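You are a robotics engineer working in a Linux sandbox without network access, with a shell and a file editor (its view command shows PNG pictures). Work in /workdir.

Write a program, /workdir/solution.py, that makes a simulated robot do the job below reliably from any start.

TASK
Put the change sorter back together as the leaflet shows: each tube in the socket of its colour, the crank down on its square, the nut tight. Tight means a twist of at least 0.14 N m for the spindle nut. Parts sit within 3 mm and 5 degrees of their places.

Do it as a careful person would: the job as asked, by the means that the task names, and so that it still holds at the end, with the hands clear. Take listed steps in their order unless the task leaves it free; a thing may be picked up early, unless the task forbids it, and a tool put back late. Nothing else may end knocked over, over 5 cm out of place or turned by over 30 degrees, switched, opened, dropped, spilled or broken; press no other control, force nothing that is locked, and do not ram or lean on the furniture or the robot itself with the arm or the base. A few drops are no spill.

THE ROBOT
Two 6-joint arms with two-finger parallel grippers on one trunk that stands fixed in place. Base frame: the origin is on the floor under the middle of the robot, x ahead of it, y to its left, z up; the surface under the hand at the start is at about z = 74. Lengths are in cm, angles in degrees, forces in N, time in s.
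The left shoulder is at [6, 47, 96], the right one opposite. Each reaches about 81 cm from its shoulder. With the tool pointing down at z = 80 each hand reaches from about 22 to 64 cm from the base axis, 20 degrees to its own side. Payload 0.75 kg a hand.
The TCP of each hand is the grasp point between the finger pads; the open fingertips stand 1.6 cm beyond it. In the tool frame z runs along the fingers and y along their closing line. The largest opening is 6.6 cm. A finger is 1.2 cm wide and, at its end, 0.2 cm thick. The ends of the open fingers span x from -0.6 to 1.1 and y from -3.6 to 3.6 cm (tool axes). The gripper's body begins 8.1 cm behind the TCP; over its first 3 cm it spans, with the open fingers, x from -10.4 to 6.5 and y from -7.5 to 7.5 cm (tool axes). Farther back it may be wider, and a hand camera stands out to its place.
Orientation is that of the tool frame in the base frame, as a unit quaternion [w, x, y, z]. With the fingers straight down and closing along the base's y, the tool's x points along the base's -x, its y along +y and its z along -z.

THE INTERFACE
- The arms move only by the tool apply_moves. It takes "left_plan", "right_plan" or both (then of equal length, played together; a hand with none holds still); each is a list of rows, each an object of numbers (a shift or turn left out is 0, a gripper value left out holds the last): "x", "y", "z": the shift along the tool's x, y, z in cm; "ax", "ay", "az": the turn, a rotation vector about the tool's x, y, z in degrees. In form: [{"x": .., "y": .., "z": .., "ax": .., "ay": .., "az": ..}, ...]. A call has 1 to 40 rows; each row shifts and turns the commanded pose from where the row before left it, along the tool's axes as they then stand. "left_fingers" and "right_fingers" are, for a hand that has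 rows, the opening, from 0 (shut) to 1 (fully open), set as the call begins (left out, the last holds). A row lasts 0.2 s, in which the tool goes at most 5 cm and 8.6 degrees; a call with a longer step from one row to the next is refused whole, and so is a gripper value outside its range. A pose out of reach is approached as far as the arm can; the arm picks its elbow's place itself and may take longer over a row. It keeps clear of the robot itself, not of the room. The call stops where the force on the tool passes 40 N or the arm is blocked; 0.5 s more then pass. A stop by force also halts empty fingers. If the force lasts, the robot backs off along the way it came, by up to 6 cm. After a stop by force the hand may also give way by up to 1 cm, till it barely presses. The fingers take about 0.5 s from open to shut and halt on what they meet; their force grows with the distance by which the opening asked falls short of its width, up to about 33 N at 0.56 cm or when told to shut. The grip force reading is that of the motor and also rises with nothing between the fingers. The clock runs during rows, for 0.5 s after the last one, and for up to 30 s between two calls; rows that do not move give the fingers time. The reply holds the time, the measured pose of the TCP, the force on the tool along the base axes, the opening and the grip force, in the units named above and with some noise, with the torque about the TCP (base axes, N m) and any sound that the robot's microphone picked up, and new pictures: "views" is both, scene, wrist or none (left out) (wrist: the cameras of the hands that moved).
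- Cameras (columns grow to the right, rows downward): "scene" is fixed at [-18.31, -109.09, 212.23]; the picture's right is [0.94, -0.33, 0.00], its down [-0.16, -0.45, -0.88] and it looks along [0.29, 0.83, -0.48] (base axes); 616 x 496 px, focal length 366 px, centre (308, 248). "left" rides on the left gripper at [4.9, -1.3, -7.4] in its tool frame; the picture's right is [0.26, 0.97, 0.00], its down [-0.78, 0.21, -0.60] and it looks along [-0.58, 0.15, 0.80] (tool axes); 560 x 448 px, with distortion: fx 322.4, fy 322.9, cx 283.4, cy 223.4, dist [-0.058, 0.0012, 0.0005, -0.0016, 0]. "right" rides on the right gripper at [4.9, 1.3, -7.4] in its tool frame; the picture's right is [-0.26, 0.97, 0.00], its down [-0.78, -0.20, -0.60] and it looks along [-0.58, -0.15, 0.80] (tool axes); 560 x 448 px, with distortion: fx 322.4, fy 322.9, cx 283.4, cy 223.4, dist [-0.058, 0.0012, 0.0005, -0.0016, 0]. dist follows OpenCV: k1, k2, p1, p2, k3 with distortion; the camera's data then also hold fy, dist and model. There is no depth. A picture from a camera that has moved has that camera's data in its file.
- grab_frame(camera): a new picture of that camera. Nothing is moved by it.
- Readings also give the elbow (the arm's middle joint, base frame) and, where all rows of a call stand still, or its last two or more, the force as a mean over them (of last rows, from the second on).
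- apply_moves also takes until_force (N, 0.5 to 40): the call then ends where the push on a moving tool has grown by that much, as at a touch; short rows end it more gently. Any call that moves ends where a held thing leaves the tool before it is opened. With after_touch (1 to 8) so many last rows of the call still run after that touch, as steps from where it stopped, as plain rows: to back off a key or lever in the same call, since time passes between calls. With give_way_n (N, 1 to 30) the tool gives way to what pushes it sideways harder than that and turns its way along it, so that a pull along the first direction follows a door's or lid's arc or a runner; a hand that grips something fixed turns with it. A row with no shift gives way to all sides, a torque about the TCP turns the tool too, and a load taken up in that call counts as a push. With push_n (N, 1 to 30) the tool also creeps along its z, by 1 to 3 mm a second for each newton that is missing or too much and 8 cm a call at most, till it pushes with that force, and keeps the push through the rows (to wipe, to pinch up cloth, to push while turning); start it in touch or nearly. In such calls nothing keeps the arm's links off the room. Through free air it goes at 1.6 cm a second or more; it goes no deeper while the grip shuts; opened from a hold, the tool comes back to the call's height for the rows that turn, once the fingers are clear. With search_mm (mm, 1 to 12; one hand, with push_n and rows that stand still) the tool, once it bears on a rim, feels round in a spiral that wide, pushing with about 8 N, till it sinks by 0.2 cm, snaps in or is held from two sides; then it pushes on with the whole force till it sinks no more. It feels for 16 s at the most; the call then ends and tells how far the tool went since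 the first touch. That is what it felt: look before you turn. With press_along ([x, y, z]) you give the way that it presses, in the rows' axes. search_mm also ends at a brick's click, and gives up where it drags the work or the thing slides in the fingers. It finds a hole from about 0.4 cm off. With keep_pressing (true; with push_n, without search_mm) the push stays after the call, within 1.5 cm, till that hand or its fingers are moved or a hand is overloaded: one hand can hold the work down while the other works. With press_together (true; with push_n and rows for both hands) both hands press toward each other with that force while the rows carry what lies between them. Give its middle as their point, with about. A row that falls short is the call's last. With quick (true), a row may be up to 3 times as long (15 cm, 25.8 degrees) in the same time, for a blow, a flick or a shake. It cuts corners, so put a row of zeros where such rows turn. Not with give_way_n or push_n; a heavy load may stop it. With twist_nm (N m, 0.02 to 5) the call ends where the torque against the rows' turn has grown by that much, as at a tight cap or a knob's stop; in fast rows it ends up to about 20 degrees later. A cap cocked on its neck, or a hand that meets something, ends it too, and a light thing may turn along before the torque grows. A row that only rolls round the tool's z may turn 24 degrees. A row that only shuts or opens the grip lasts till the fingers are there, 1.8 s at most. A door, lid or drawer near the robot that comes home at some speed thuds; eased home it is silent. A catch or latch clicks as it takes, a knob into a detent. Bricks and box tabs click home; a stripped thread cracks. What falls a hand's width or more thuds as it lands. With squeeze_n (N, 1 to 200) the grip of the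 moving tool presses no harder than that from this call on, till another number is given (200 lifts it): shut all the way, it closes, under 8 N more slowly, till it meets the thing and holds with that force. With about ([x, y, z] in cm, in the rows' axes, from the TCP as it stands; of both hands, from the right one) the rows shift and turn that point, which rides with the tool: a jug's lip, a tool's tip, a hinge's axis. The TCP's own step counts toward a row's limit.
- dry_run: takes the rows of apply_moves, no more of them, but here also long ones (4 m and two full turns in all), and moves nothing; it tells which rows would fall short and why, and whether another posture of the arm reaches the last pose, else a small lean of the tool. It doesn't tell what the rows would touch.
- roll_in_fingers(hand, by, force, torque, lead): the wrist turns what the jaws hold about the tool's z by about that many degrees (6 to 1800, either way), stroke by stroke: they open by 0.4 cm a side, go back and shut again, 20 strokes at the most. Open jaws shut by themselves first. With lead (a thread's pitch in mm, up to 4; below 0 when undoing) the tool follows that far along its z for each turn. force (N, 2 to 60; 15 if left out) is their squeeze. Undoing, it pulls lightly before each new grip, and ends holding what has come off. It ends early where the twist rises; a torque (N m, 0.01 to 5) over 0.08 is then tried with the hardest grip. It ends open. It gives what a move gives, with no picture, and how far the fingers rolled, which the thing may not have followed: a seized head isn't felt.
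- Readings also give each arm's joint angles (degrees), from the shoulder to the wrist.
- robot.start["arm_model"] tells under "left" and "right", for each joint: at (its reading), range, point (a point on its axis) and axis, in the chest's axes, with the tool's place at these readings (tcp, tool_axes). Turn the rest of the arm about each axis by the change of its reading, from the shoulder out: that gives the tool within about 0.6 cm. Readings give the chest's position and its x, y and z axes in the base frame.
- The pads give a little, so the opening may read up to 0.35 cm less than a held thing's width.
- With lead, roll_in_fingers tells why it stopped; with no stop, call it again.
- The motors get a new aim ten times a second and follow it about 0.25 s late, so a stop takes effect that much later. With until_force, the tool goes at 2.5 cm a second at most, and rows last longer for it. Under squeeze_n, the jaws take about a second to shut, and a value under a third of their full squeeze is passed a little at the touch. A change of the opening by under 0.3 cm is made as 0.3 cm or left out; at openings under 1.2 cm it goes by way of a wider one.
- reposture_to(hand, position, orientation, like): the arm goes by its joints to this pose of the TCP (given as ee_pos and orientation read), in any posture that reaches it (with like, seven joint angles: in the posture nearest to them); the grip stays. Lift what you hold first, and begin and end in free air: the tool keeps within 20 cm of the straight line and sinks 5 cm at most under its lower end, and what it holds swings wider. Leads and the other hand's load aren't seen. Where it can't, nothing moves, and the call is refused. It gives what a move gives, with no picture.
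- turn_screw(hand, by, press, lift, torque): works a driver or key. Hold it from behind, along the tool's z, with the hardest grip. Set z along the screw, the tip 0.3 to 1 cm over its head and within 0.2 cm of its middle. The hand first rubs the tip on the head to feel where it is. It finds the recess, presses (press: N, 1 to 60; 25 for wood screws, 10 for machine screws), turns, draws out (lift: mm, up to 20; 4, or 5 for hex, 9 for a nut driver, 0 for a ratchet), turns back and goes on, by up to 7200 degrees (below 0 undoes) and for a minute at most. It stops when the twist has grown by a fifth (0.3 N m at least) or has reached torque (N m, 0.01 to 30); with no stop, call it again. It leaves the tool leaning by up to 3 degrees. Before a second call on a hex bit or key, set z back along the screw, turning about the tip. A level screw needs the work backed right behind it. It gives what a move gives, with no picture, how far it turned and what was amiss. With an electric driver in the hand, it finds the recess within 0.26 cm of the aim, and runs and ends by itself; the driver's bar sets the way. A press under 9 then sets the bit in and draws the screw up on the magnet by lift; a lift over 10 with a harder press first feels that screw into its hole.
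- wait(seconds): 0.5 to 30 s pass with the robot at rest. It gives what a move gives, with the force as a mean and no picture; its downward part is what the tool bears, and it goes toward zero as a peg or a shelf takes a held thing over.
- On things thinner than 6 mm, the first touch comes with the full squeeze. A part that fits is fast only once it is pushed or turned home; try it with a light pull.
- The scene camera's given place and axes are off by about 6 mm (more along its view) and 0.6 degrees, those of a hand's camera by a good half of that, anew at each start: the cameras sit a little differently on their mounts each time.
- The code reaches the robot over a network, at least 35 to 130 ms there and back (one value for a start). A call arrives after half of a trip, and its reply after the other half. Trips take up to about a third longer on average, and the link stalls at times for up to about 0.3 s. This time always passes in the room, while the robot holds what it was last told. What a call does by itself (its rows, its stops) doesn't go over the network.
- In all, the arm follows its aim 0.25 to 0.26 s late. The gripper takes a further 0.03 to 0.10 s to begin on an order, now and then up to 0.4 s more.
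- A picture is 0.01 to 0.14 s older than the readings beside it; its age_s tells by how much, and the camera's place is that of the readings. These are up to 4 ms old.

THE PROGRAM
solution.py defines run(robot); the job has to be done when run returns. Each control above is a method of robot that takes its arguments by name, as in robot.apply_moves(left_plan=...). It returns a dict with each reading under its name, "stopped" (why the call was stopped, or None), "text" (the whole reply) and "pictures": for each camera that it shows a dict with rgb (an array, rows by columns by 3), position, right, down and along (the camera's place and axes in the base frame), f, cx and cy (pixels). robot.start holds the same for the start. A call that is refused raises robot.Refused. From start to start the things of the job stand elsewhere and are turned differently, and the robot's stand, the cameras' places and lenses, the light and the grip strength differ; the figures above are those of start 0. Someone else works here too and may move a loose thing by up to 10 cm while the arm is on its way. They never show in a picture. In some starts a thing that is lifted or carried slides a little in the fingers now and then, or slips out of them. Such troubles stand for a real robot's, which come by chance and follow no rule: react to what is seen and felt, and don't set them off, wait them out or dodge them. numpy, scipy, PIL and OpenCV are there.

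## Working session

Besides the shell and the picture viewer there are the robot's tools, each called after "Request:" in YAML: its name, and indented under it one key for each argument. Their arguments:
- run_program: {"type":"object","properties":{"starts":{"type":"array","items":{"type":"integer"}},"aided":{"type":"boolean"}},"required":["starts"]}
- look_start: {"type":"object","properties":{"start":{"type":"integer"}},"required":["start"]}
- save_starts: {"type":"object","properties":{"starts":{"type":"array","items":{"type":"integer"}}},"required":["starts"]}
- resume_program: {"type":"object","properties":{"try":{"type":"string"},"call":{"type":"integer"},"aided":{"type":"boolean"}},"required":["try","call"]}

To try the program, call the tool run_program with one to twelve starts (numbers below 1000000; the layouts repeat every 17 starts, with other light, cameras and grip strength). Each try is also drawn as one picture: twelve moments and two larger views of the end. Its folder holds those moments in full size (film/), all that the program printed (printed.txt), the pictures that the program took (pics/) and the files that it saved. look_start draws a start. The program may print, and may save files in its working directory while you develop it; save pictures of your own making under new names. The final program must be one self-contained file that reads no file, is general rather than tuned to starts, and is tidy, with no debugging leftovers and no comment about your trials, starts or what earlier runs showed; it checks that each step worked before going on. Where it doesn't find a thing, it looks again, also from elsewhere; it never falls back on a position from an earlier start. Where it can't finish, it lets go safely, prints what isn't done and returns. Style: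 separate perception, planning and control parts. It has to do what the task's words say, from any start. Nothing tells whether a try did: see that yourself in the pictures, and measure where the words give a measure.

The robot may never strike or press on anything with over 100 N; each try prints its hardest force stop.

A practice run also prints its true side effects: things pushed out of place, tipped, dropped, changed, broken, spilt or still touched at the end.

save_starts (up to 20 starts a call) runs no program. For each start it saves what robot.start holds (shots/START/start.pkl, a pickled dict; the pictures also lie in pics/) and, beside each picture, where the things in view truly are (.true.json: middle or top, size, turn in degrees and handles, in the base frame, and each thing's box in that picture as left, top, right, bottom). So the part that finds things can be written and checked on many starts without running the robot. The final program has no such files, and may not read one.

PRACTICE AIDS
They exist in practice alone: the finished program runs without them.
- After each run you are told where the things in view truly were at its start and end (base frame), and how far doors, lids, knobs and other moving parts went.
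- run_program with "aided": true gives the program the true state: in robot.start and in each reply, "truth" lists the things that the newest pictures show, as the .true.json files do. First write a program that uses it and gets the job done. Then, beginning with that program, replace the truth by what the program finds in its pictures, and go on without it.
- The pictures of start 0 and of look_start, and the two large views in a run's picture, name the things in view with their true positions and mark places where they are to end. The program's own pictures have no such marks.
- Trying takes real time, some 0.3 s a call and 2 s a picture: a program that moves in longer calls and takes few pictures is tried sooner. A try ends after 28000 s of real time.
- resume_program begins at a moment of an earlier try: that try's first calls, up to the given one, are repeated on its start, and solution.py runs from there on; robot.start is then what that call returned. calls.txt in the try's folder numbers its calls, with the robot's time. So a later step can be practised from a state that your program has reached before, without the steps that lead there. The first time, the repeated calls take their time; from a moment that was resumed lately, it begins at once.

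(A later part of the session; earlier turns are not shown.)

View /workdir/v/a.png

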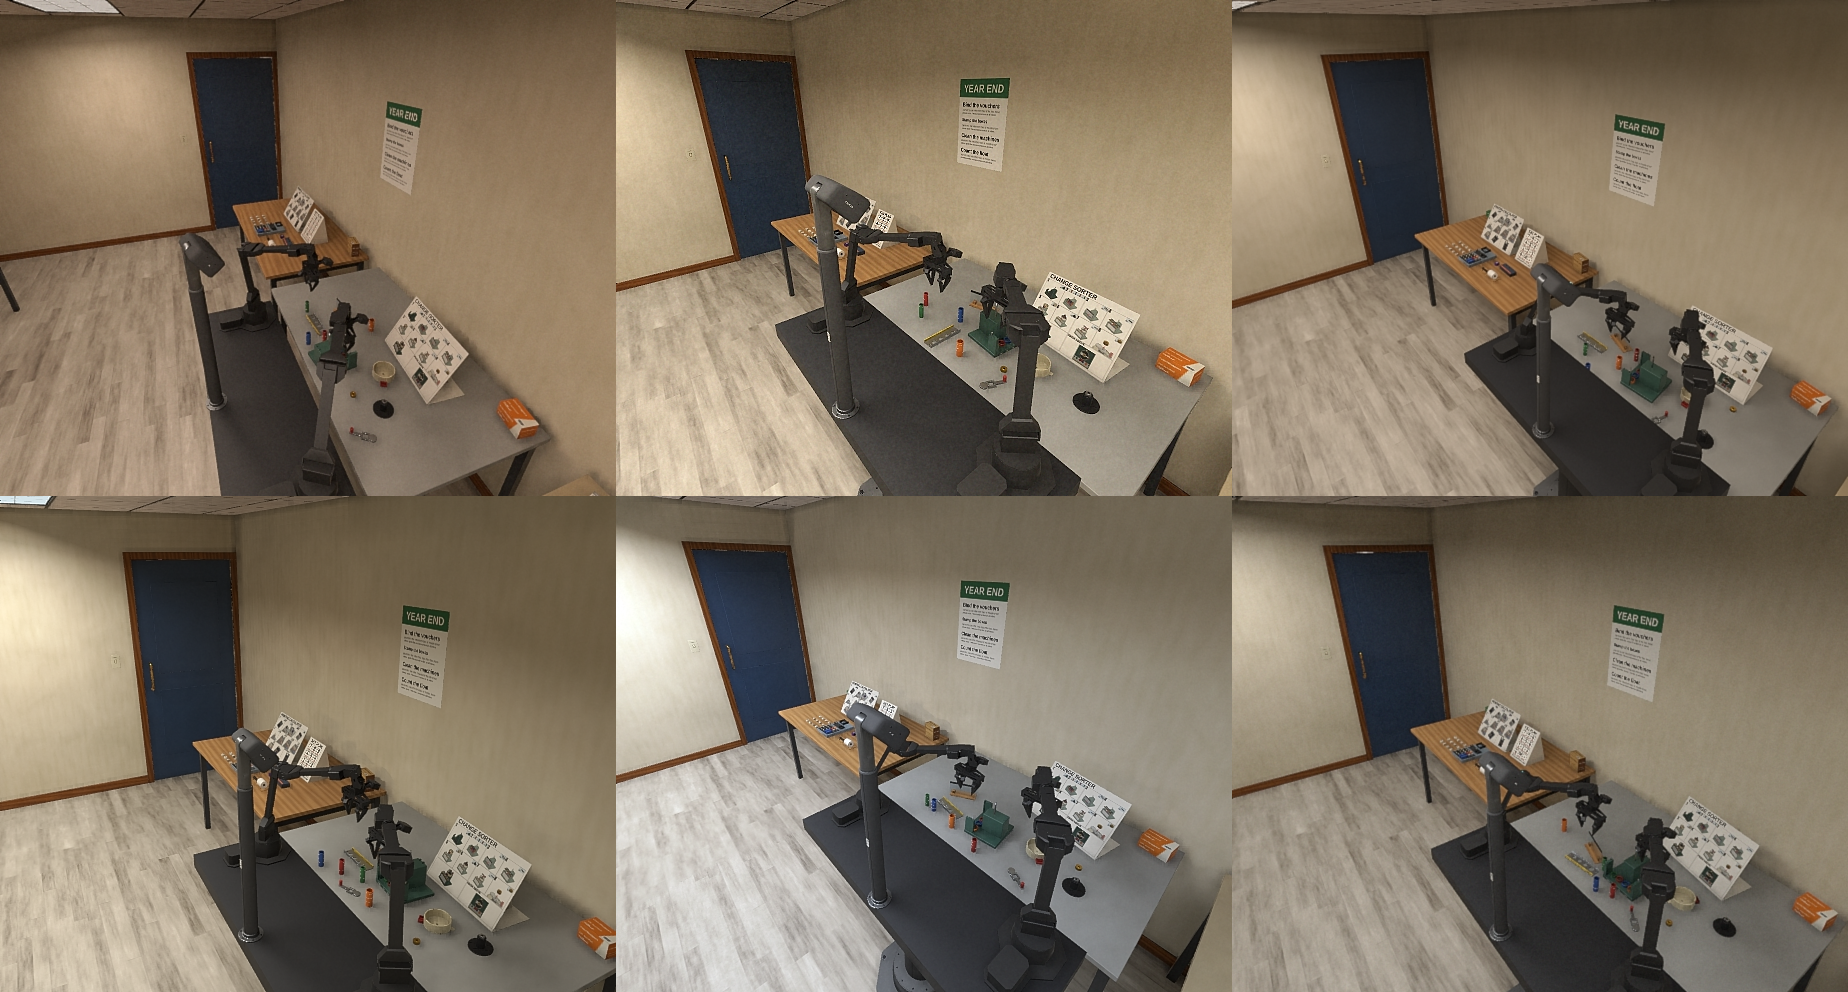

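```bash
cd /workdir; mkdir -p dev; cat > dev/exlib.py <<'EOF'
import numpy as np, cv2, pickle, os, sys, time
from scipy.spatial.transform import Rotation as Rot
def qR(q): return Rot.from_quat([q[1],q[2],q[3],q[0]]).as_matrix()
def Rq(R):
    q=Rot.from_matrix(R).as_quat(); return [q[3],q[0],q[1],q[2]]
def rz(a): return Rot.from_euler('z',a,degrees=True).as_matrix()
def ry(a): return Rot.from_euler('y',a,degrees=True).as_matrix()
def rx(a): return Rot.from_euler('x',a,degrees=True).as_matrix()
DOWN=np.diag([-1.,1,-1])
CAM={'left':(np.array([4.9,-1.3,-7.4]),np.array([[0.26,0.97,0],[-0.78,0.21,-0.6],[-0.58,0.15,0.8]]).T),
     'right':(np.array([4.9,1.3,-7.4]),np.array([[-0.26,0.97,0],[-0.78,-0.2,-0.6],[-0.58,-0.15,0.8]]).T)}
class Ex:
    def __init__(s,robot):
        s.r=robot; s.last=robot.start; s.log=[]
        s.cmd={h:(np.array(s.last[h+'_ee_pos']),qR(s.last[h+'_orientation'])) for h in('left','right')}
    def meas(s,h): return np.array(s.last[h+'_ee_pos']),qR(s.last[h+'_orientation'])
    def rows(s,h,p,R,step=4,astep=8):
        p0,R0=s.cmd[h]; rv=Rot.from_matrix(R0.T@R).as_rotvec(degrees=True)
        n=int(max(1,np.ceil(np.linalg.norm(p-p0)/step),np.ceil(np.linalg.norm(rv)/astep)))
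        out=[];Rc=R0
        for i in range(n):
            d=Rc.T@(p-p0)/n
            out.append(dict(zip(['x','y','z','ax','ay','az'],map(float,[*d,*(rv/n)]))))
            Rc=Rc@Rot.from_rotvec(rv/n,degrees=True).as_matrix()
        return out
    def go(s,h,p,R=None,f=None,step=4,show=True,**kw):
        p=np.array(p,float); R=s.cmd[h][1] if R is None else R
        rows=s.rows(h,p,R,step)
        if f is not None: kw[h+'_fingers']=f
        for i in range(0,len(rows),40):
            s.last=s.r.apply_moves(**{h+'_plan':rows[i:i+40]},**kw)
        s.cmd[h]=(p,R); pm,Rm=s.meas(h)
        if show: print(h,'cmd',p.round(2),'err',(pm-p).round(2),Rot.from_matrix(Rm@R.T).as_rotvec(degrees=True).round(1),'F',s.last[h+'_force'],s.last['stopped'],s.last[h+'_joint angles'])
        return s.last
    def snap(s,h,tag=''):
        r=s.r.grab_frame(camera=h); s.log.append((tag,h,r)); return r
    def look(s,h,target,dist,yaw,pitch=0,tag=''):
        R=rz(yaw)@ry(-pitch)@DOWN
        c,Rc=CAM[h]; along=R@Rc[:,2]
        p=np.array(target)-dist*along-R@c
        s.go(h,p,R); s.r.wait(seconds=0.5); return s.snap(h,tag)
    def save(s,name='log.pkl'): pickle.dump(s.log,open(name,'wb'))
EOF
cat > dev/e1.py <<'EOF'
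def run(robot):
    e=Ex(robot)
    print(os.getcwd(), os.listdir('.'), os.path.exists('/workdir/dev'), sys.version)
    print(robot.start.get('truth'))
    print([m for m in dir(robot) if not m.startswith('_')])
    e.go('left',[30,40,110],DOWN)
    e.go('right',[40,-8,108],DOWN)
    r=e.look('right',[76,-4.8,88],32,9,20)
    print(r.keys()); print(r['text'])
    for y in (-17,-5,7):
        for z,x in ((94,80),(82,72)):
            e.look('right',[x,y,z],19,9,20)
    e.go('right',[40,-8,108],DOWN)
    e.save()
EOF
cat dev/exlib.py dev/e1.py > solution.py
```

```text
(no output)
```

Request:
run_program:
  starts: [0]
  aided: true

```text
start 0: the program ran to its end; ended at 22 s after 24 calls; force stops 0; side effects: none; picture: runs/002_start0/film.png
truly, at the start (base frame, cm): change sorter base middle [36.8, 13.2, 83.5], turned 97.0 degrees; dime tube middle [38.3, 54.4, 77.7], turned -87.0 degrees; penny tube middle [38.5, 27.2, 77.7], turned -52.0 degrees; nickel tube middle [29.9, 28.6, 77.7], turned 161.0 degrees; quarter tube middle [66.2, 26.7, 77.7], turned 159.0 degrees; front shield middle [56.8, 43.4, 78.2], turned -85.0 degrees; coin rail middle [39.1, 41.3, 74.8], turned -86.0 degrees; hopper bowl middle [56.4, -3.9, 75.9], turned -29.0 degrees; pocket disc middle [46.9, -20.5, 76.7], turned 18.0 degrees; hand crank middle [32.8, -28.8, 75.6], turned 143.0 degrees; spindle nut middle [37.6, -9.6, 74.7], turned -20.0 degrees; leaflet middle [77.1, -4.8, 87.3], turned -94.0 degrees
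truly, at the end (base frame, cm): change sorter base middle [36.8, 13.2, 83.5], turned 97.0 degrees; dime tube middle [38.3, 54.4, 77.7], turned -87.0 degrees; penny tube middle [38.5, 27.2, 77.7], turned -52.0 degrees; nickel tube middle [29.9, 28.6, 77.7], turned 161.0 degrees; quarter tube middle [66.2, 26.7, 77.7], turned 159.0 degrees; front shield middle [56.8, 43.4, 78.2], turned -85.0 degrees; coin rail middle [39.1, 41.3, 74.8], turned -86.0 degrees; hopper bowl middle [56.4, -3.9, 75.9], turned -29.0 degrees; pocket disc middle [46.9, -20.5, 76.7], turned 18.0 degrees; hand crank middle [32.8, -28.8, 75.6], turned 143.0 degrees; spindle nut middle [37.6, -9.6, 74.7], turned -20.0 degrees; shield stand middle [56.9, 43.4, 75.1], turned -85.0 degrees
.7], 'size': [2.9, 2.9, 7.5], 'yaw': 159.0, 'tilt': 0, 'foot_top_z': [74.0, 81.5]}, {'name': 'front shield', 'centre': [56.8, 43.4, 78.2], 'size': [16.4, 0.4, 7.6], 'yaw': -85.0, 'tilt': 2, 'foot_top_z': [74.4, 82.0]}, {'name': 'coin rail', 'centre': [39.1, 41.3, 74.8], 'size': [18.2, 5.1, 1.6], 'yaw': -86.0, 'tilt': 0, 'foot_top_z': [74.0, 75.6]}, {'name': 'hopper bowl', 'centre': [56.4, -3.9, 75.9], 'size': [10.5, 14.0, 3.8], 'yaw': -29.0, 'tilt': 0, 'foot_top_z': [74.0, 77.8]}, {'name': 'pocket disc', 'centre': [46.9, -20.5, 76.7], 'size': [9.2, 9.2, 5.4], 'yaw': 18.0, 'tilt': 0, 'foot_top_z': [74.0, 79.4]}, {'name': 'hand crank', 'centre': [32.8, -28.8, 75.6], 'size': [11.1, 3.2, 3.2], 'yaw': 143.0, 'tilt': 0, 'foot_top_z': [74.0, 77.2]}, {'name': 'spindle nut', 'centre': [37.6, -9.6, 74.7], 'size': [2.8, 2.8, 1.4], 'yaw': -20.0, 'tilt': 0, 'foot_top_z': [74.0, 75.4]}, {'name': 'leaflet', 'centre': [77.1, -4.8, 87.3], 'size': [42.0, 19.3, 26.5], 'yaw': -94.0, 'tilt': 0, 'foot_top_z': [74.0, 100.5]}]
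['Refused', 'start']
left cmd [ 30.  40. 110.] err [ 0.28 -0.2   0.03] [-0.3  0.3  0.1] F [3.7, -0.8, 2.2] None [16.2, -19.5, 0.0, 102.4, 0.4, 97.3, 16.3]
right cmd [ 40.  -8. 108.] err [-0.21 -0.17  0.23] [ 0.5 -0.3 -0.3] F [-1.9, -2.6, 0.4] None [49.0, 45.4, 0.0, 13.7, 0.1, 120.4, 49.3]
right cmd [ 56.63  -4.32 100.43] err [-16.89  -3.87   7.74] [-1.3 19.9 -9.1] F [-1.1, -2.1, -0.3] None [49.0, 45.6, 0.0, 13.5, 0.1, 120.7, 49.2]
dict_keys(['stopped', 'text', 'taken', 'truth', 'pictures'])
taken
right cmd [ 71.44 -16.79  99.24] err [-20.15  -5.97   3.33] [-1.1 20.2 -9.3] F [2.1, 1.2, 1.4] None [27.9, 34.2, 0.0, 46.0, 0.6, 99.8, 28.4]
right cmd [ 63.44 -16.79  87.24] err [-23.59  -4.65   6.29] [-1.4 20.8 -8.6] F [4.6, 3.7, 0.5] None [36.8, 16.4, 0.0, 92.3, 0.6, 71.9, 36.4]
right cmd [71.44 -4.79 99.24] err [-21.19  -8.76   0.8 ] [-1.3 20.4 -8.8] F [-3.6, -3.3, 0.0] None [36.9, 52.9, 0.0, 16.3, 0.6, 111.1, 37.0]
right cmd [63.44 -4.79 87.24] err [-24.71  -7.12   3.71] [-2.  20.6 -8.6] F [5.0, 4.1, -0.5] None [46.8, 28.4, 0.0, 78.3, 0.4, 74.0, 46.4]
right cmd [71.44  7.21 99.24] err [-25.66 -13.16  -3.1 ] [-1.3 20.1 -8.7] F [-2.2, -1.9, 0.6] None [45.8, 57.4, 0.0, 15.3, 0.4, 107.2, 45.8]
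right cmd [63.44  7.21 87.24] err [-28.94 -12.09  -0.6 ] [-2.1 20.4 -8.8] F [3.4, 5.8, -1.3] None [55.9, 36.8, 0.0, 72.3, 0.2, 71.6, 55.5]
right cmd [ 40.  -8. 108.] err [-22.22  -8.41   7.14] [-1.7 19.6 -9.2] F [0.4, 0.3, -2.0] None [58.9, 1.9, 0.0, 72.3, 18.5, 115.2, 74.7]
```

```bash
cd /workdir; ls -R runs/002_start0 | head -60; cat runs/002_start0/calls.txt; head -c 600 runs/002_start0/printed.txt
```

```text
runs/002_start0:
calls.txt
film
film.png
log.pkl
pics
printed.txt
solution.py

runs/002_start0/film:
00_0s.png
01_0s.png
02_6s.png
03_6s.png
04_11s.png
05_11s.png
06_16s.png
07_16s.png
08_22s.png
09_22s.png
10_22s.png
11_22s.png

runs/002_start0/pics:
000_left.json
000_left.png
000_right.json
000_right.png
000_scene.json
000_scene.png
005_right.json
005_right.png
009_right.json
009_right.png
012_right.json
012_right.png
016_right.json
016_right.png
019_right.json
019_right.png
023_right.json
023_right.png
026_right.json
026_right.png
1 1.4 s apply_moves
2 2.7 s apply_moves
3 3.4 s apply_moves
4 4.5 s wait
5 4.5 s grab_frame
6 6.2 s apply_moves
7 7.3 s wait
8 7.4 s grab_frame
9 8.7 s apply_moves
10 9.8 s wait
11 9.8 s grab_frame
12 11.3 s apply_moves
13 12.4 s wait
14 12.4 s grab_frame
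15 13.9 s apply_moves
16 15.0 s wait
17 15.0 s grab_frame
18 16.4 s apply_moves
19 17.4 s wait
20 17.5 s grab_frame
21 19.0 s apply_moves
22 20.0 s wait
23 20.1 s grab_frame
24 22.4 s apply_moves
/workdir/runs/002_start0 ['.link', 'solution.py', 'printed.txt', 'pics'] True 3.13.15 (main, Aug  5 2026, 12:25:43) [GCC 15.3.0]
[{'name': 'change sorter base', 'centre': [36.8, 13.2, 83.5], 'size': [19.0, 18.0, 19.0], 'yaw': 97.0, 'tilt': 0, 'foot_top_z': [74.0, 93.0]}, {'name': 'dime tube', 'centre': [38.3, 54.4, 77.7], 'size': [2.3, 2.3, 7.5], 'yaw': -87.0, 'tilt': 0, 'foot_top_z': [74.0, 81.5]}, {'name': 'penny tube', 'centre': [38.5, 27.2, 77.7], 'size': [2.4, 2.4, 7.5], 'yaw': -52.0, 'tilt': 0, 'foot_top_z': [74.0, 81.5]}, {'name': 'nickel tube', 'centre': [29.9, 28.6, 77.7], 'size': [2.
```

View /workdir/runs/002_start0/film.png

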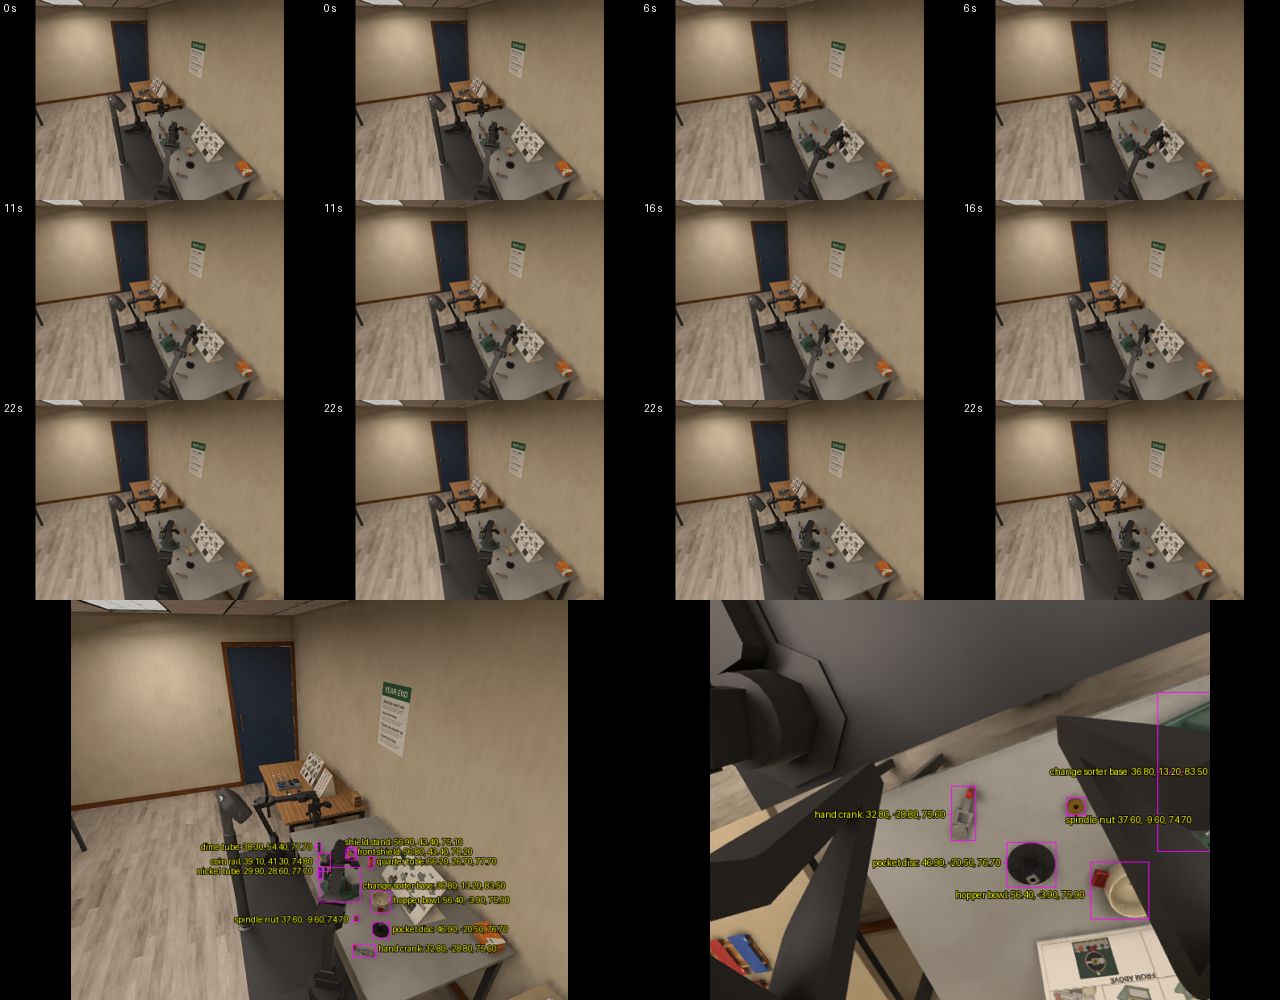

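```bash
cd /workdir; python3 -c "
import pickle,numpy as np
from scipy.spatial.transform import Rotation as Rot
np.set_printoptions(precision=3,suppress=True)
for s in (0,1,5,9):
  d=pickle.load(open(f'shots/{s}/start.pkl','rb'))
  for h in ('left','right'):
    m=d['arm_model'][h]
    P=np.array(m['point']);A=np.array(m['axis']);q=np.array(m['at'])
    tcp=np.array(m['tcp']);T=np.array(m['tool_axes']).T
    # undo to zero configuration
    P=P.copy();A=A.copy()
    for i in range(7):
        if i==2: continue
        R=Rot.from_rotvec(-q[i]*A[i]/np.linalg.norm(A[i]),degrees=True).as_matrix()
        for j in range(i+1,7):
            P[j]=P[i]+R@(P[j]-P[i]);A[j]=R@A[j]
        tcp=P[i]+R@(tcp-P[i]);T=R@T
    print(s,h,m['range'] if s==0 else '');
    if s<2: print(np.hstack([P,A]))
    print(tcp,T.ravel())
"
python3 -c "
import pickle
L=pickle.load(open('/workdir/runs/002_start0/log.pkl','rb'))
print(L[0][2]['pictures']['right'].keys(), L[0][2]['taken'])
"; ls -la /workdir/runs/002_start0/.link; which gcc g++ cc; python3 -c "import numba" ; python3 -c "import torch"; python3 -c "import matplotlib"; python3 -c "import sklearn";python3 -c "import mujoco"; python3 --version
```

```text
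0 left [[-175.0, 175.0], [-104.0, 70.0], [0.0, 0.0], [2.0, 178.0], [-175.0, 175.0], [-105.0, 126.0], [-175.0, 175.0]]
[[ 6.    47.    -4.8    0.     0.    -1.   ]
 [ 6.    47.     0.     0.     1.     0.   ]
 [ 6.    47.     0.     0.     0.     0.   ]
 [11.96  47.003 30.004  0.     1.    -0.   ]
 [11.971 46.997 50.    -0.    -0.    -1.   ]
 [11.966 46.998 59.997 -0.     1.    -0.   ]
 [11.968 46.998 70.469 -0.    -0.    -1.   ]]
[11.955 47.    79.971] [ 1.     0.001 -0.001 -0.001  1.     0.     0.001 -0.     1.   ]
0 right [[-175.0, 175.0], [-104.0, 70.0], [0.0, 0.0], [2.0, 178.0], [-175.0, 175.0], [-105.0, 126.0], [-175.0, 175.0]]
[[  6.    -47.     -4.81    0.      0.      1.   ]
 [  6.    -47.      0.      0.      1.      0.   ]
 [  6.    -47.      0.      0.      0.      0.   ]
 [ 11.956 -46.998  29.994   0.      1.      0.   ]
 [ 11.957 -47.003  49.997   0.      0.      1.   ]
 [ 11.952 -46.998  60.001   0.      1.     -0.   ]
 [ 11.953 -46.994  70.474   0.     -0.      1.   ]]
[ 11.941 -47.001  79.977] [ 1.    -0.001 -0.001  0.001  1.    -0.     0.001  0.     1.   ]
1 left 
[[ 6.    47.    -4.81   0.     0.    -1.   ]
 [ 6.    47.     0.    -0.     1.     0.   ]
 [ 6.    47.     0.     0.     0.     0.   ]
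 [11.954 47.002 30.001 -0.     1.    -0.   ]
 [11.952 46.998 49.996  0.    -0.    -1.   ]
 [11.954 46.999 60.007 -0.     1.     0.   ]
 [11.955 46.996 70.479  0.     0.    -1.   ]]
[11.949 47.003 79.981] [ 1.     0.001 -0.001 -0.001  1.    -0.     0.001  0.     1.   ]
1 right 
[[  6.    -47.     -4.8     0.      0.      1.   ]
 [  6.    -47.     -0.     -0.      1.      0.   ]
 [  6.    -47.     -0.      0.      0.      0.   ]
 [ 11.957 -47.005  30.001  -0.      1.      0.   ]
 [ 11.962 -47.001  50.001   0.     -0.      1.   ]
 [ 11.955 -47.007  60.     -0.      1.      0.   ]
 [ 11.953 -47.003  70.483   0.      0.      1.   ]]
[ 11.949 -47.007  79.975] [ 1.    -0.001 -0.001  0.001  1.     0.     0.001  0.     1.   ]
5 left 
[11.942 47.003 79.979] [ 1.     0.001 -0.001 -0.001  1.     0.     0.001 -0.     1.   ]
5 right 
[ 11.964 -47.005  79.975] [ 1.    -0.001 -0.001  0.001  1.    -0.     0.001  0.     1.   ]
9 left 
[11.948 47.007 79.973] [ 1.     0.001 -0.001 -0.001  1.     0.     0.001 -0.     1.   ]
9 right 
[ 11.94  -46.999  79.971] [ 1.    -0.001 -0.001  0.001  1.     0.     0.001 -0.     1.   ]
dict_keys(['position', 'right', 'down', 'along', 'f', 'cx', 'cy', 'fy', 'dist', 'model', 'age_s', 'rgb']) 
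Python 3.13.15ls: cannot access '/workdir/runs/002_start0/.link': No such file or directory
which: no gcc in (/usr/local/sbin:/usr/local/bin:/usr/sbin:/usr/bin:/sbin:/bin)
which: no g++ in (/usr/local/sbin:/usr/local/bin:/usr/sbin:/usr/bin:/sbin:/bin)
which: no cc in (/usr/local/sbin:/usr/local/bin:/usr/sbin:/usr/bin:/sbin:/bin)
Traceback (most recent call last):
  File "<string>", line 1, in <module>
    import numba
ModuleNotFoundError: No module named 'numba'
Traceback (most recent call last):
  File "<string>", line 1, in <module>
    import torch
ModuleNotFoundError: No module named 'torch'
Traceback (most recent call last):
  File "<string>", line 1, in <module>
    import matplotlib
ModuleNotFoundError: No module named 'matplotlib'
Traceback (most recent call last):
  File "<string>", line 1, in <module>
    import sklearn
ModuleNotFoundError: No module named 'sklearn'
```

View /workdir/runs/002_start0/pics/016_right.png

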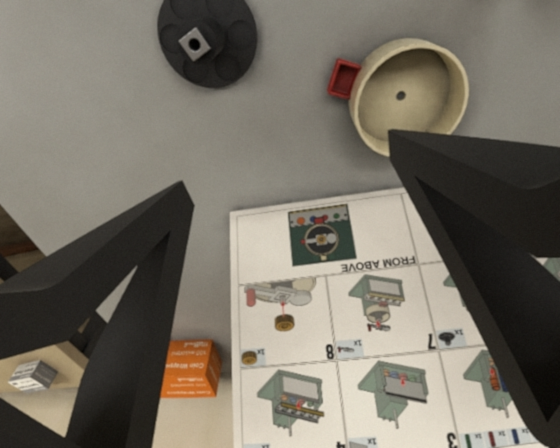

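```bash
cd /workdir; cat > dev/exlib.py <<'EOF'
import numpy as np, cv2, pickle, os, sys, time
from scipy.spatial.transform import Rotation as Rot
np.set_printoptions(precision=2,suppress=True,linewidth=200)
def qR(q): return Rot.from_quat([q[1],q[2],q[3],q[0]]).as_matrix()
def Rq(R):
    q=Rot.from_matrix(R).as_quat(); return [q[3],q[0],q[1],q[2]]
def rz(a):
    c,s=np.cos(np.radians(a)),np.sin(np.radians(a)); return np.array([[c,-s,0],[s,c,0],[0,0,1]])
def ry(a):
    c,s=np.cos(np.radians(a)),np.sin(np.radians(a)); return np.array([[c,0,s],[0,1,0],[-s,0,c]])
def rx(a):
    c,s=np.cos(np.radians(a)),np.sin(np.radians(a)); return np.array([[1,0,0],[0,c,-s],[0,s,c]])
DOWN=np.diag([-1.,1,-1])
CAM={'left':(np.array([4.9,-1.3,-7.4]),np.array([[0.26,0.97,0],[-0.78,0.21,-0.6],[-0.58,0.15,0.8]]).T),
     'right':(np.array([4.9,1.3,-7.4]),np.array([[-0.26,0.97,0],[-0.78,-0.2,-0.6],[-0.58,-0.15,0.8]]).T)}
SH={'left':np.array([6,47,96.]),'right':np.array([6,-47,96.])}
L1=np.hypot(5.955,30);OFF=np.degrees(np.arctan2(5.955,30));L2=30.;L3=19.975
LO=np.array([-175,-104,2,-175,-105,-175.]);HI=np.array([175,70,178,175,126,175.])
def fk(h,q):
    # q: 6 joints, geometric signs
    R=rz(q[0])@ry(q[1]);e=SH[h]+R@[5.955,0,30];R=R@ry(q[2]);w=e+R@[0,0,30]
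    R=R@rz(q[3])@ry(q[4])@rz(q[5]);return w+L3*R[:,2],R,e,w
def jq(h,j):
    s=-1 if h=='left' else 1
    return np.array([s*j[0],j[1],j[3],s*j[4],j[5],s*j[6]])
def qj(h,q):
    s=-1 if h=='left' else 1
    return [s*q[0],q[1],0,q[2],s*q[3],q[4],s*q[5]]
def wrap(a): return (a+180)%360-180
def ik(h,p,R,flip=False):
    w=np.array(p)-L3*R[:,2]-SH[h];r=np.hypot(w[0],w[1]);d=np.linalg.norm(w)
    c=(d*d-L1*L1-L2*L2)/(2*L1*L2)
    if abs(c)>=1: return None
    b=np.arccos(c);q1=np.degrees(np.arctan2(w[1],w[0]))
    a=np.arctan2(r,w[2])-np.arctan2(L2*np.sin(b),L1+L2*np.cos(b))
    q2=np.degrees(a)-OFF;q3=np.degrees(b)+OFF
    M=(rz(q1)@ry(q2+q3)).T@R
    q5=np.degrees(np.arccos(np.clip(M[2,2],-1,1)));q4=np.degrees(np.arctan2(M[1,2],M[0,2]));q6=np.degrees(np.arctan2(M[2,1],-M[2,0]))
    if flip: q4,q5,q6=wrap(q4+180),-q5,wrap(q6+180)
    return np.array([q1,q2,q3,q4,q5,q6])
def margin(h,p,R):
    q=ik(h,p,R)
    if q is None: return -1
    m=np.minimum(q-LO,HI-q);m[2]=min(m[2],q[2]-18);m[4]=min(m[4],q[4]-8)
    return m.min()
class Ex:
    def __init__(s,robot):
        s.r=robot; s.last=robot.start; s.log=[]
        s.cmd={h:(np.array(s.last[h+'_ee_pos']),qR(s.last[h+'_orientation'])) for h in('left','right')}
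    def meas(s,h): return np.array(s.last[h+'_ee_pos']),qR(s.last[h+'_orientation'])
    def rows(s,h,path):
        p0,R0=s.cmd[h];out=[]
        for p,R in path:
            out.append(dict(zip(['x','y','z','ax','ay','az'],map(float,[*(R0.T@(p-p0)),*Rot.from_matrix(R0.T@R).as_rotvec(degrees=True)]))));p0,R0=p,R
        return out
    def line(s,h,p,R,step=4,astep=8):
        p0,R0=s.cmd[h]; rv=Rot.from_matrix(R0.T@R).as_rotvec(degrees=True)
        n=int(max(1,np.ceil(np.linalg.norm(p-p0)/step),np.ceil(np.linalg.norm(rv)/astep)))
        return [(p0+(p-p0)*t,R0@Rot.from_rotvec(rv*t,degrees=True).as_matrix()) for t in np.arange(1,n+1)/n]
    def jline(s,h,p,R):
        q0=ik(h,*s.cmd[h]);q1=ik(h,p,R)
        for n in range(1,200):
            path=[fk(h,q0+(q1-q0)*t)[:2] for t in np.arange(1,n+1)/n]
            rows=s.rows(h,path)
            if all(np.linalg.norm([r['x'],r['y'],r['z']])<4.5 and np.linalg.norm([r['ax'],r['ay'],r['az']])<8 for r in rows): return path
    def go(s,h,p,R=None,f=None,step=4,show=True,joint=False,**kw):
        p=np.array(p,float); R=s.cmd[h][1] if R is None else R
        path=s.jline(h,p,R) if joint else s.line(h,p,R,step)
        if min(margin(h,*x) for x in path)<0: print('UNREACHABLE',h,p);return None
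        rows=s.rows(h,path)
        if f is not None: kw[h+'_fingers']=f
        for i in range(0,len(rows),40):
            s.last=s.r.apply_moves(**{h+'_plan':rows[i:i+40]},**kw)
        s.cmd[h]=(p,R); pm,Rm=s.meas(h)
        if show: print(h,'cmd',p,'err',(pm-p),Rot.from_matrix(Rm@R.T).as_rotvec(degrees=True).round(1),'F',s.last[h+'_force'],s.last['stopped'],s.last[h+'_joint angles'])
        return s.last
    def snap(s,h,tag=''):
        r=s.r.grab_frame(camera=h); s.log.append((tag,h,r,s.last)); return r
    def lookpose(s,h,target,dist,az,el,zmin=84,rolls=range(-180,180,10),pref=0):
        # camera sits at azimuth az / elevation el from the target
        d=np.array([np.cos(np.radians(az))*np.cos(np.radians(el)),np.sin(np.radians(az))*np.cos(np.radians(el)),np.sin(np.radians(el))])
        c,Rc=CAM[h];u,_,vt=np.linalg.svd(Rc);Rc=u@vt
        al=-d;rt=np.cross([0,0,1],al) if el<89.9 else np.array([np.sin(np.radians(az)),-np.cos(np.radians(az)),0]);rt/=np.linalg.norm(rt);B=np.c_[rt,np.cross(al,rt),al]
        best=None
        for roll in rolls:
            R=B@rz(roll)@Rc.T;p=np.array(target)+dist*d-R@c
            m=margin(h,p,R)
            low=min((p+R@np.array(v))[2] for v in [(0,3.6,1.6),(0,-3.6,1.6),(6.5,7.5,-8),(6.5,-7.5,-8),(-10.4,7.5,-8),(-10.4,-7.5,-8),(0,0,-20)])
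            if m<3 or low<zmin: continue
            sc=min(m,15)-abs(wrap(roll-pref))*0.1
            if best is None or sc>best[0]: best=(sc,p,R)
        return None if best is None else best[1:]
    def look(s,h,target,dist,az,el,tag='',**kw):
        x=s.lookpose(h,target,dist,az,el,**kw)
        if x is None: print('no view',h,target,dist,az,el);return None
        if s.go(h,*x,joint=True) is None: return None
        s.last=s.r.wait(seconds=0.5); return s.snap(h,tag)
    def save(s,name='log.pkl'): pickle.dump(s.log,open(name,'wb'))
EOF
cat > dev/e1.py <<'EOF'
def run(robot):
    e=Ex(robot)
    e.go('left',[25,42,110],DOWN)
    e.go('right',[35,-15,104],DOWN)
    e.look('right',[76,-4.8,88],34,200,35,zmin=82)
    for y in (-17,-5,7):
        for z,x in ((94,80),(84,73)):
            for d in (19,22,25,28,31):
                if e.lookpose('right',[x,y,z],d,205,35,zmin=82) is not None:
                    e.look('right',[x,y,z],d,205,35,zmin=82);break
    e.go('right',[35,-15,104],DOWN,joint=True)
    e.save()
EOF
cat dev/exlib.py dev/e1.py > solution.py
```

```text
(no output)
```

Request:
run_program:
  starts: [0]

```text
start 0: the program ran to its end; ended at 33 s after 24 calls; force stops 0; side effects: none; picture: runs/003_start0/film.png
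truly, at the start (base frame, cm): change sorter base middle [36.8, 13.2, 83.5], turned 97.0 degrees; dime tube middle [38.3, 54.4, 77.7], turned -87.0 degrees; penny tube middle [38.5, 27.2, 77.7], turned -52.0 degrees; nickel tube middle [29.9, 28.6, 77.7], turned 161.0 degrees; quarter tube middle [66.2, 26.7, 77.7], turned 159.0 degrees; front shield middle [56.8, 43.4, 78.2], turned -85.0 degrees; coin rail middle [39.1, 41.3, 74.8], turned -86.0 degrees; hopper bowl middle [56.4, -3.9, 75.9], turned -29.0 degrees; pocket disc middle [46.9, -20.5, 76.7], turned 18.0 degrees; hand crank middle [32.8, -28.8, 75.6], turned 143.0 degrees; spindle nut middle [37.6, -9.6, 74.7], turned -20.0 degrees; leaflet middle [77.1, -4.8, 87.3], turned -94.0 degrees
truly, at the end (base frame, cm): change sorter base middle [36.8, 13.2, 83.5], turned 97.0 degrees; dime tube middle [38.3, 54.4, 77.7], turned -87.0 degrees; penny tube middle [38.5, 27.2, 77.7], turned -52.0 degrees; nickel tube middle [29.9, 28.6, 77.7], turned 161.0 degrees; quarter tube middle [66.2, 26.7, 77.7], turned 159.0 degrees; front shield middle [56.8, 43.4, 78.2], turned -85.0 degrees; coin rail middle [39.1, 41.3, 74.8], turned -86.0 degrees; hopper bowl middle [56.4, -3.9, 75.9], turned -29.0 degrees; pocket disc middle [46.9, -20.5, 76.7], turned 18.0 degrees; hand crank middle [32.8, -28.8, 75.6], turned 143.0 degrees; spindle nut middle [37.6, -9.6, 74.7], turned -20.0 degrees
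left cmd [ 25.  42. 110.] err [ 0.23 -0.31  0.1 ] [-0.2 -0.3  0.3] F [2.6, -0.7, 2.0] None [15.2, -29.8, 0.0, 110.1, 0.2, 99.4, 15.5]
right cmd [ 35. -15. 104.] err [-0.04  0.27 -0.32] [-0.1  0.2 -0.1] F [3.7, 4.3, 1.1] None [48.0, 14.9, 0.0, 74.8, 0.2, 90.6, 48.1]
right cmd [ 56.5  -11.77 102.08] err [-0.35 -0.36  0.07] [ 0.3  0.7 -0.7] F [-7.2, -6.0, -2.1] None [32.3, 41.6, 0.0, 36.8, 7.9, 80.1, 12.5]
right cmd [ 72.74 -20.78  99.82] err [-0.09  0.1   0.17] [ 1.7  0.2 -0.3] F [0.4, 0.8, 1.5] None [32.3, 53.8, 0.0, 38.7, -62.0, 49.3, -59.8]
right cmd [ 65.47 -20.72  89.5 ] err [-0.31  0.43  0.11] [0.4 0.6 0.6] F [-7.0, -4.6, -0.3] None [29.9, 55.2, 0.0, 36.5, -19.7, 69.2, -27.9]
right cmd [72.59 -8.19 99.98] err [-0.18  0.41  0.45] [ 0.3 -0.6  0.5] F [0.5, 0.2, 1.6] None [24.6, 59.1, 0.0, 39.5, 99.0, 23.8, 31.5]
right cmd [65.42 -8.13 89.8 ] err [-0.25  0.46 -1.61] [0.6 2.  0. ] F [8.1, 3.8, -3.9] None [23.6, 57.2, 0.0, 55.4, 82.1, 38.4, 8.4]
right cmd [ 68.13   1.73 103.42] err [ 0.03 -0.06 -0.09] [0.1 0.5 0.3] F [-2.9, -1.2, 2.8] None [34.7, 63.2, 0.0, 25.2, 63.6, 14.9, 69.8]
right cmd [63.28  2.82 91.62] err [ 0.25 -0.14 -1.86] [-0.5  1.2 -0.3] F [7.7, 5.1, -5.4] None [35.5, 62.5, 0.0, 47.3, 103.9, 21.5, 9.4]
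right cmd [ 35. -15. 104.] err [ 0.31  0.06 -0.46] [0.6 0.3 0. ] F [3.9, 3.4, 1.2] None [47.2, 14.8, 0.0, 75.2, 0.8, 89.9, 47.1]
```

```bash
cd /workdir; cat > dev/mont.py <<'EOF'
import sys,cv2,numpy as np,glob,os
def mont(ims,cols,out=None,scale=1,labels=None):
    ims=[cv2.resize(i,None,fx=scale,fy=scale,interpolation=cv2.INTER_CUBIC if scale>1 else cv2.INTER_AREA) if scale!=1 else i.copy() for i in ims]
    H=max(i.shape[0] for i in ims);W=max(i.shape[1] for i in ims)
    rows=(len(ims)+cols-1)//cols
    M=np.zeros((rows*H,cols*W,3),np.uint8)
    for k,i in enumerate(ims):
        if labels: cv2.putText(i,str(labels[k]),(3,14),0,0.5,(0,255,255),1,cv2.LINE_AA)
        M[k//cols*H:k//cols*H+i.shape[0],k%cols*W:k%cols*W+i.shape[1]]=i
    if out: cv2.imwrite(out,M)
    return M
if __name__=='__main__':
    cols=int(sys.argv[1]);sc=float(sys.argv[2]);fs=sys.argv[3:]
    mont([cv2.imread(f) for f in fs],cols,'/workdir/v/a.png',sc,[os.path.basename(f)[:-4] for f in fs])
EOF
ls runs/003_start0/pics/*.png; python3 dev/mont.py 3 1 $(ls runs/003_start0/pics/*right.png | tail -n +2)
```

```text
runs/003_start0/pics/000_left.png
runs/003_start0/pics/000_right.png
runs/003_start0/pics/000_scene.png
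runs/003_start0/pics/006_right.png
runs/003_start0/pics/010_right.png
runs/003_start0/pics/013_right.png
runs/003_start0/pics/017_right.png
runs/003_start0/pics/020_right.png
runs/003_start0/pics/024_right.png
runs/003_start0/pics/027_right.png
```

View /workdir/v/a.png

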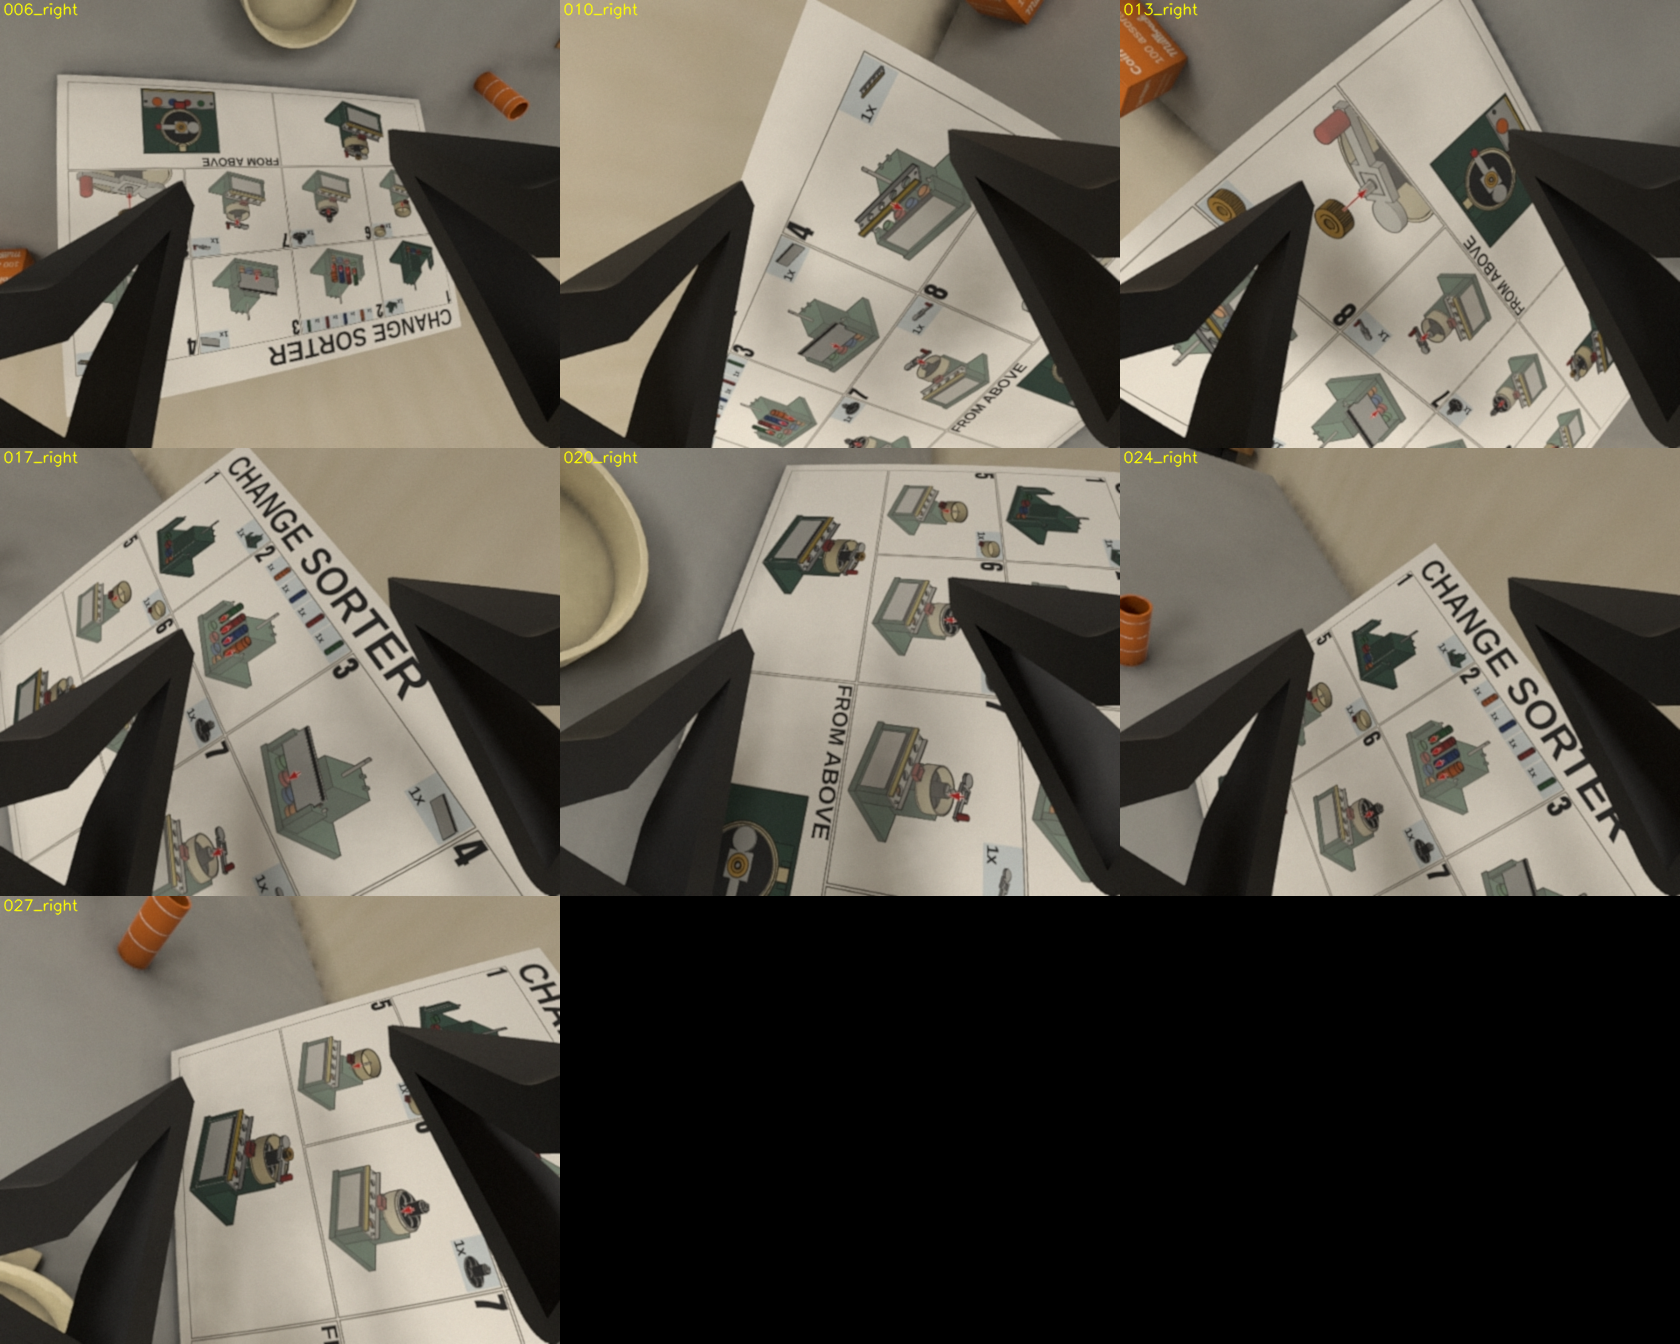

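```bash
cd /workdir; python3 -c "
import cv2,numpy as np,sys
sys.path.insert(0,'dev')
from mont import mont
def crop(f,c,ang,s=4,n=560):
    im=cv2.imread('runs/003_start0/pics/%s_right.png'%f)
    M=cv2.getRotationMatrix2D(c,ang,s);M[:,2]+=np.array([n/2,n/2])-c
    return cv2.warpAffine(im,M,(n,n),flags=cv2.INTER_LANCZOS4)
mont([crop('024',(265,205),60,6),crop('017',(240,195),60,5),crop('017',(315,340),65,3.8),crop('010',(350,205),-65+0,3.8),crop('027',(340,175),80,5),crop('027',(380,320),80,4.5),crop('020',(350,335),95,4),crop('013',(240,165),130,3.5),crop('027',(243,268),80,4.5)],3,'v/a.png')
"
```

```text
(no output)
```

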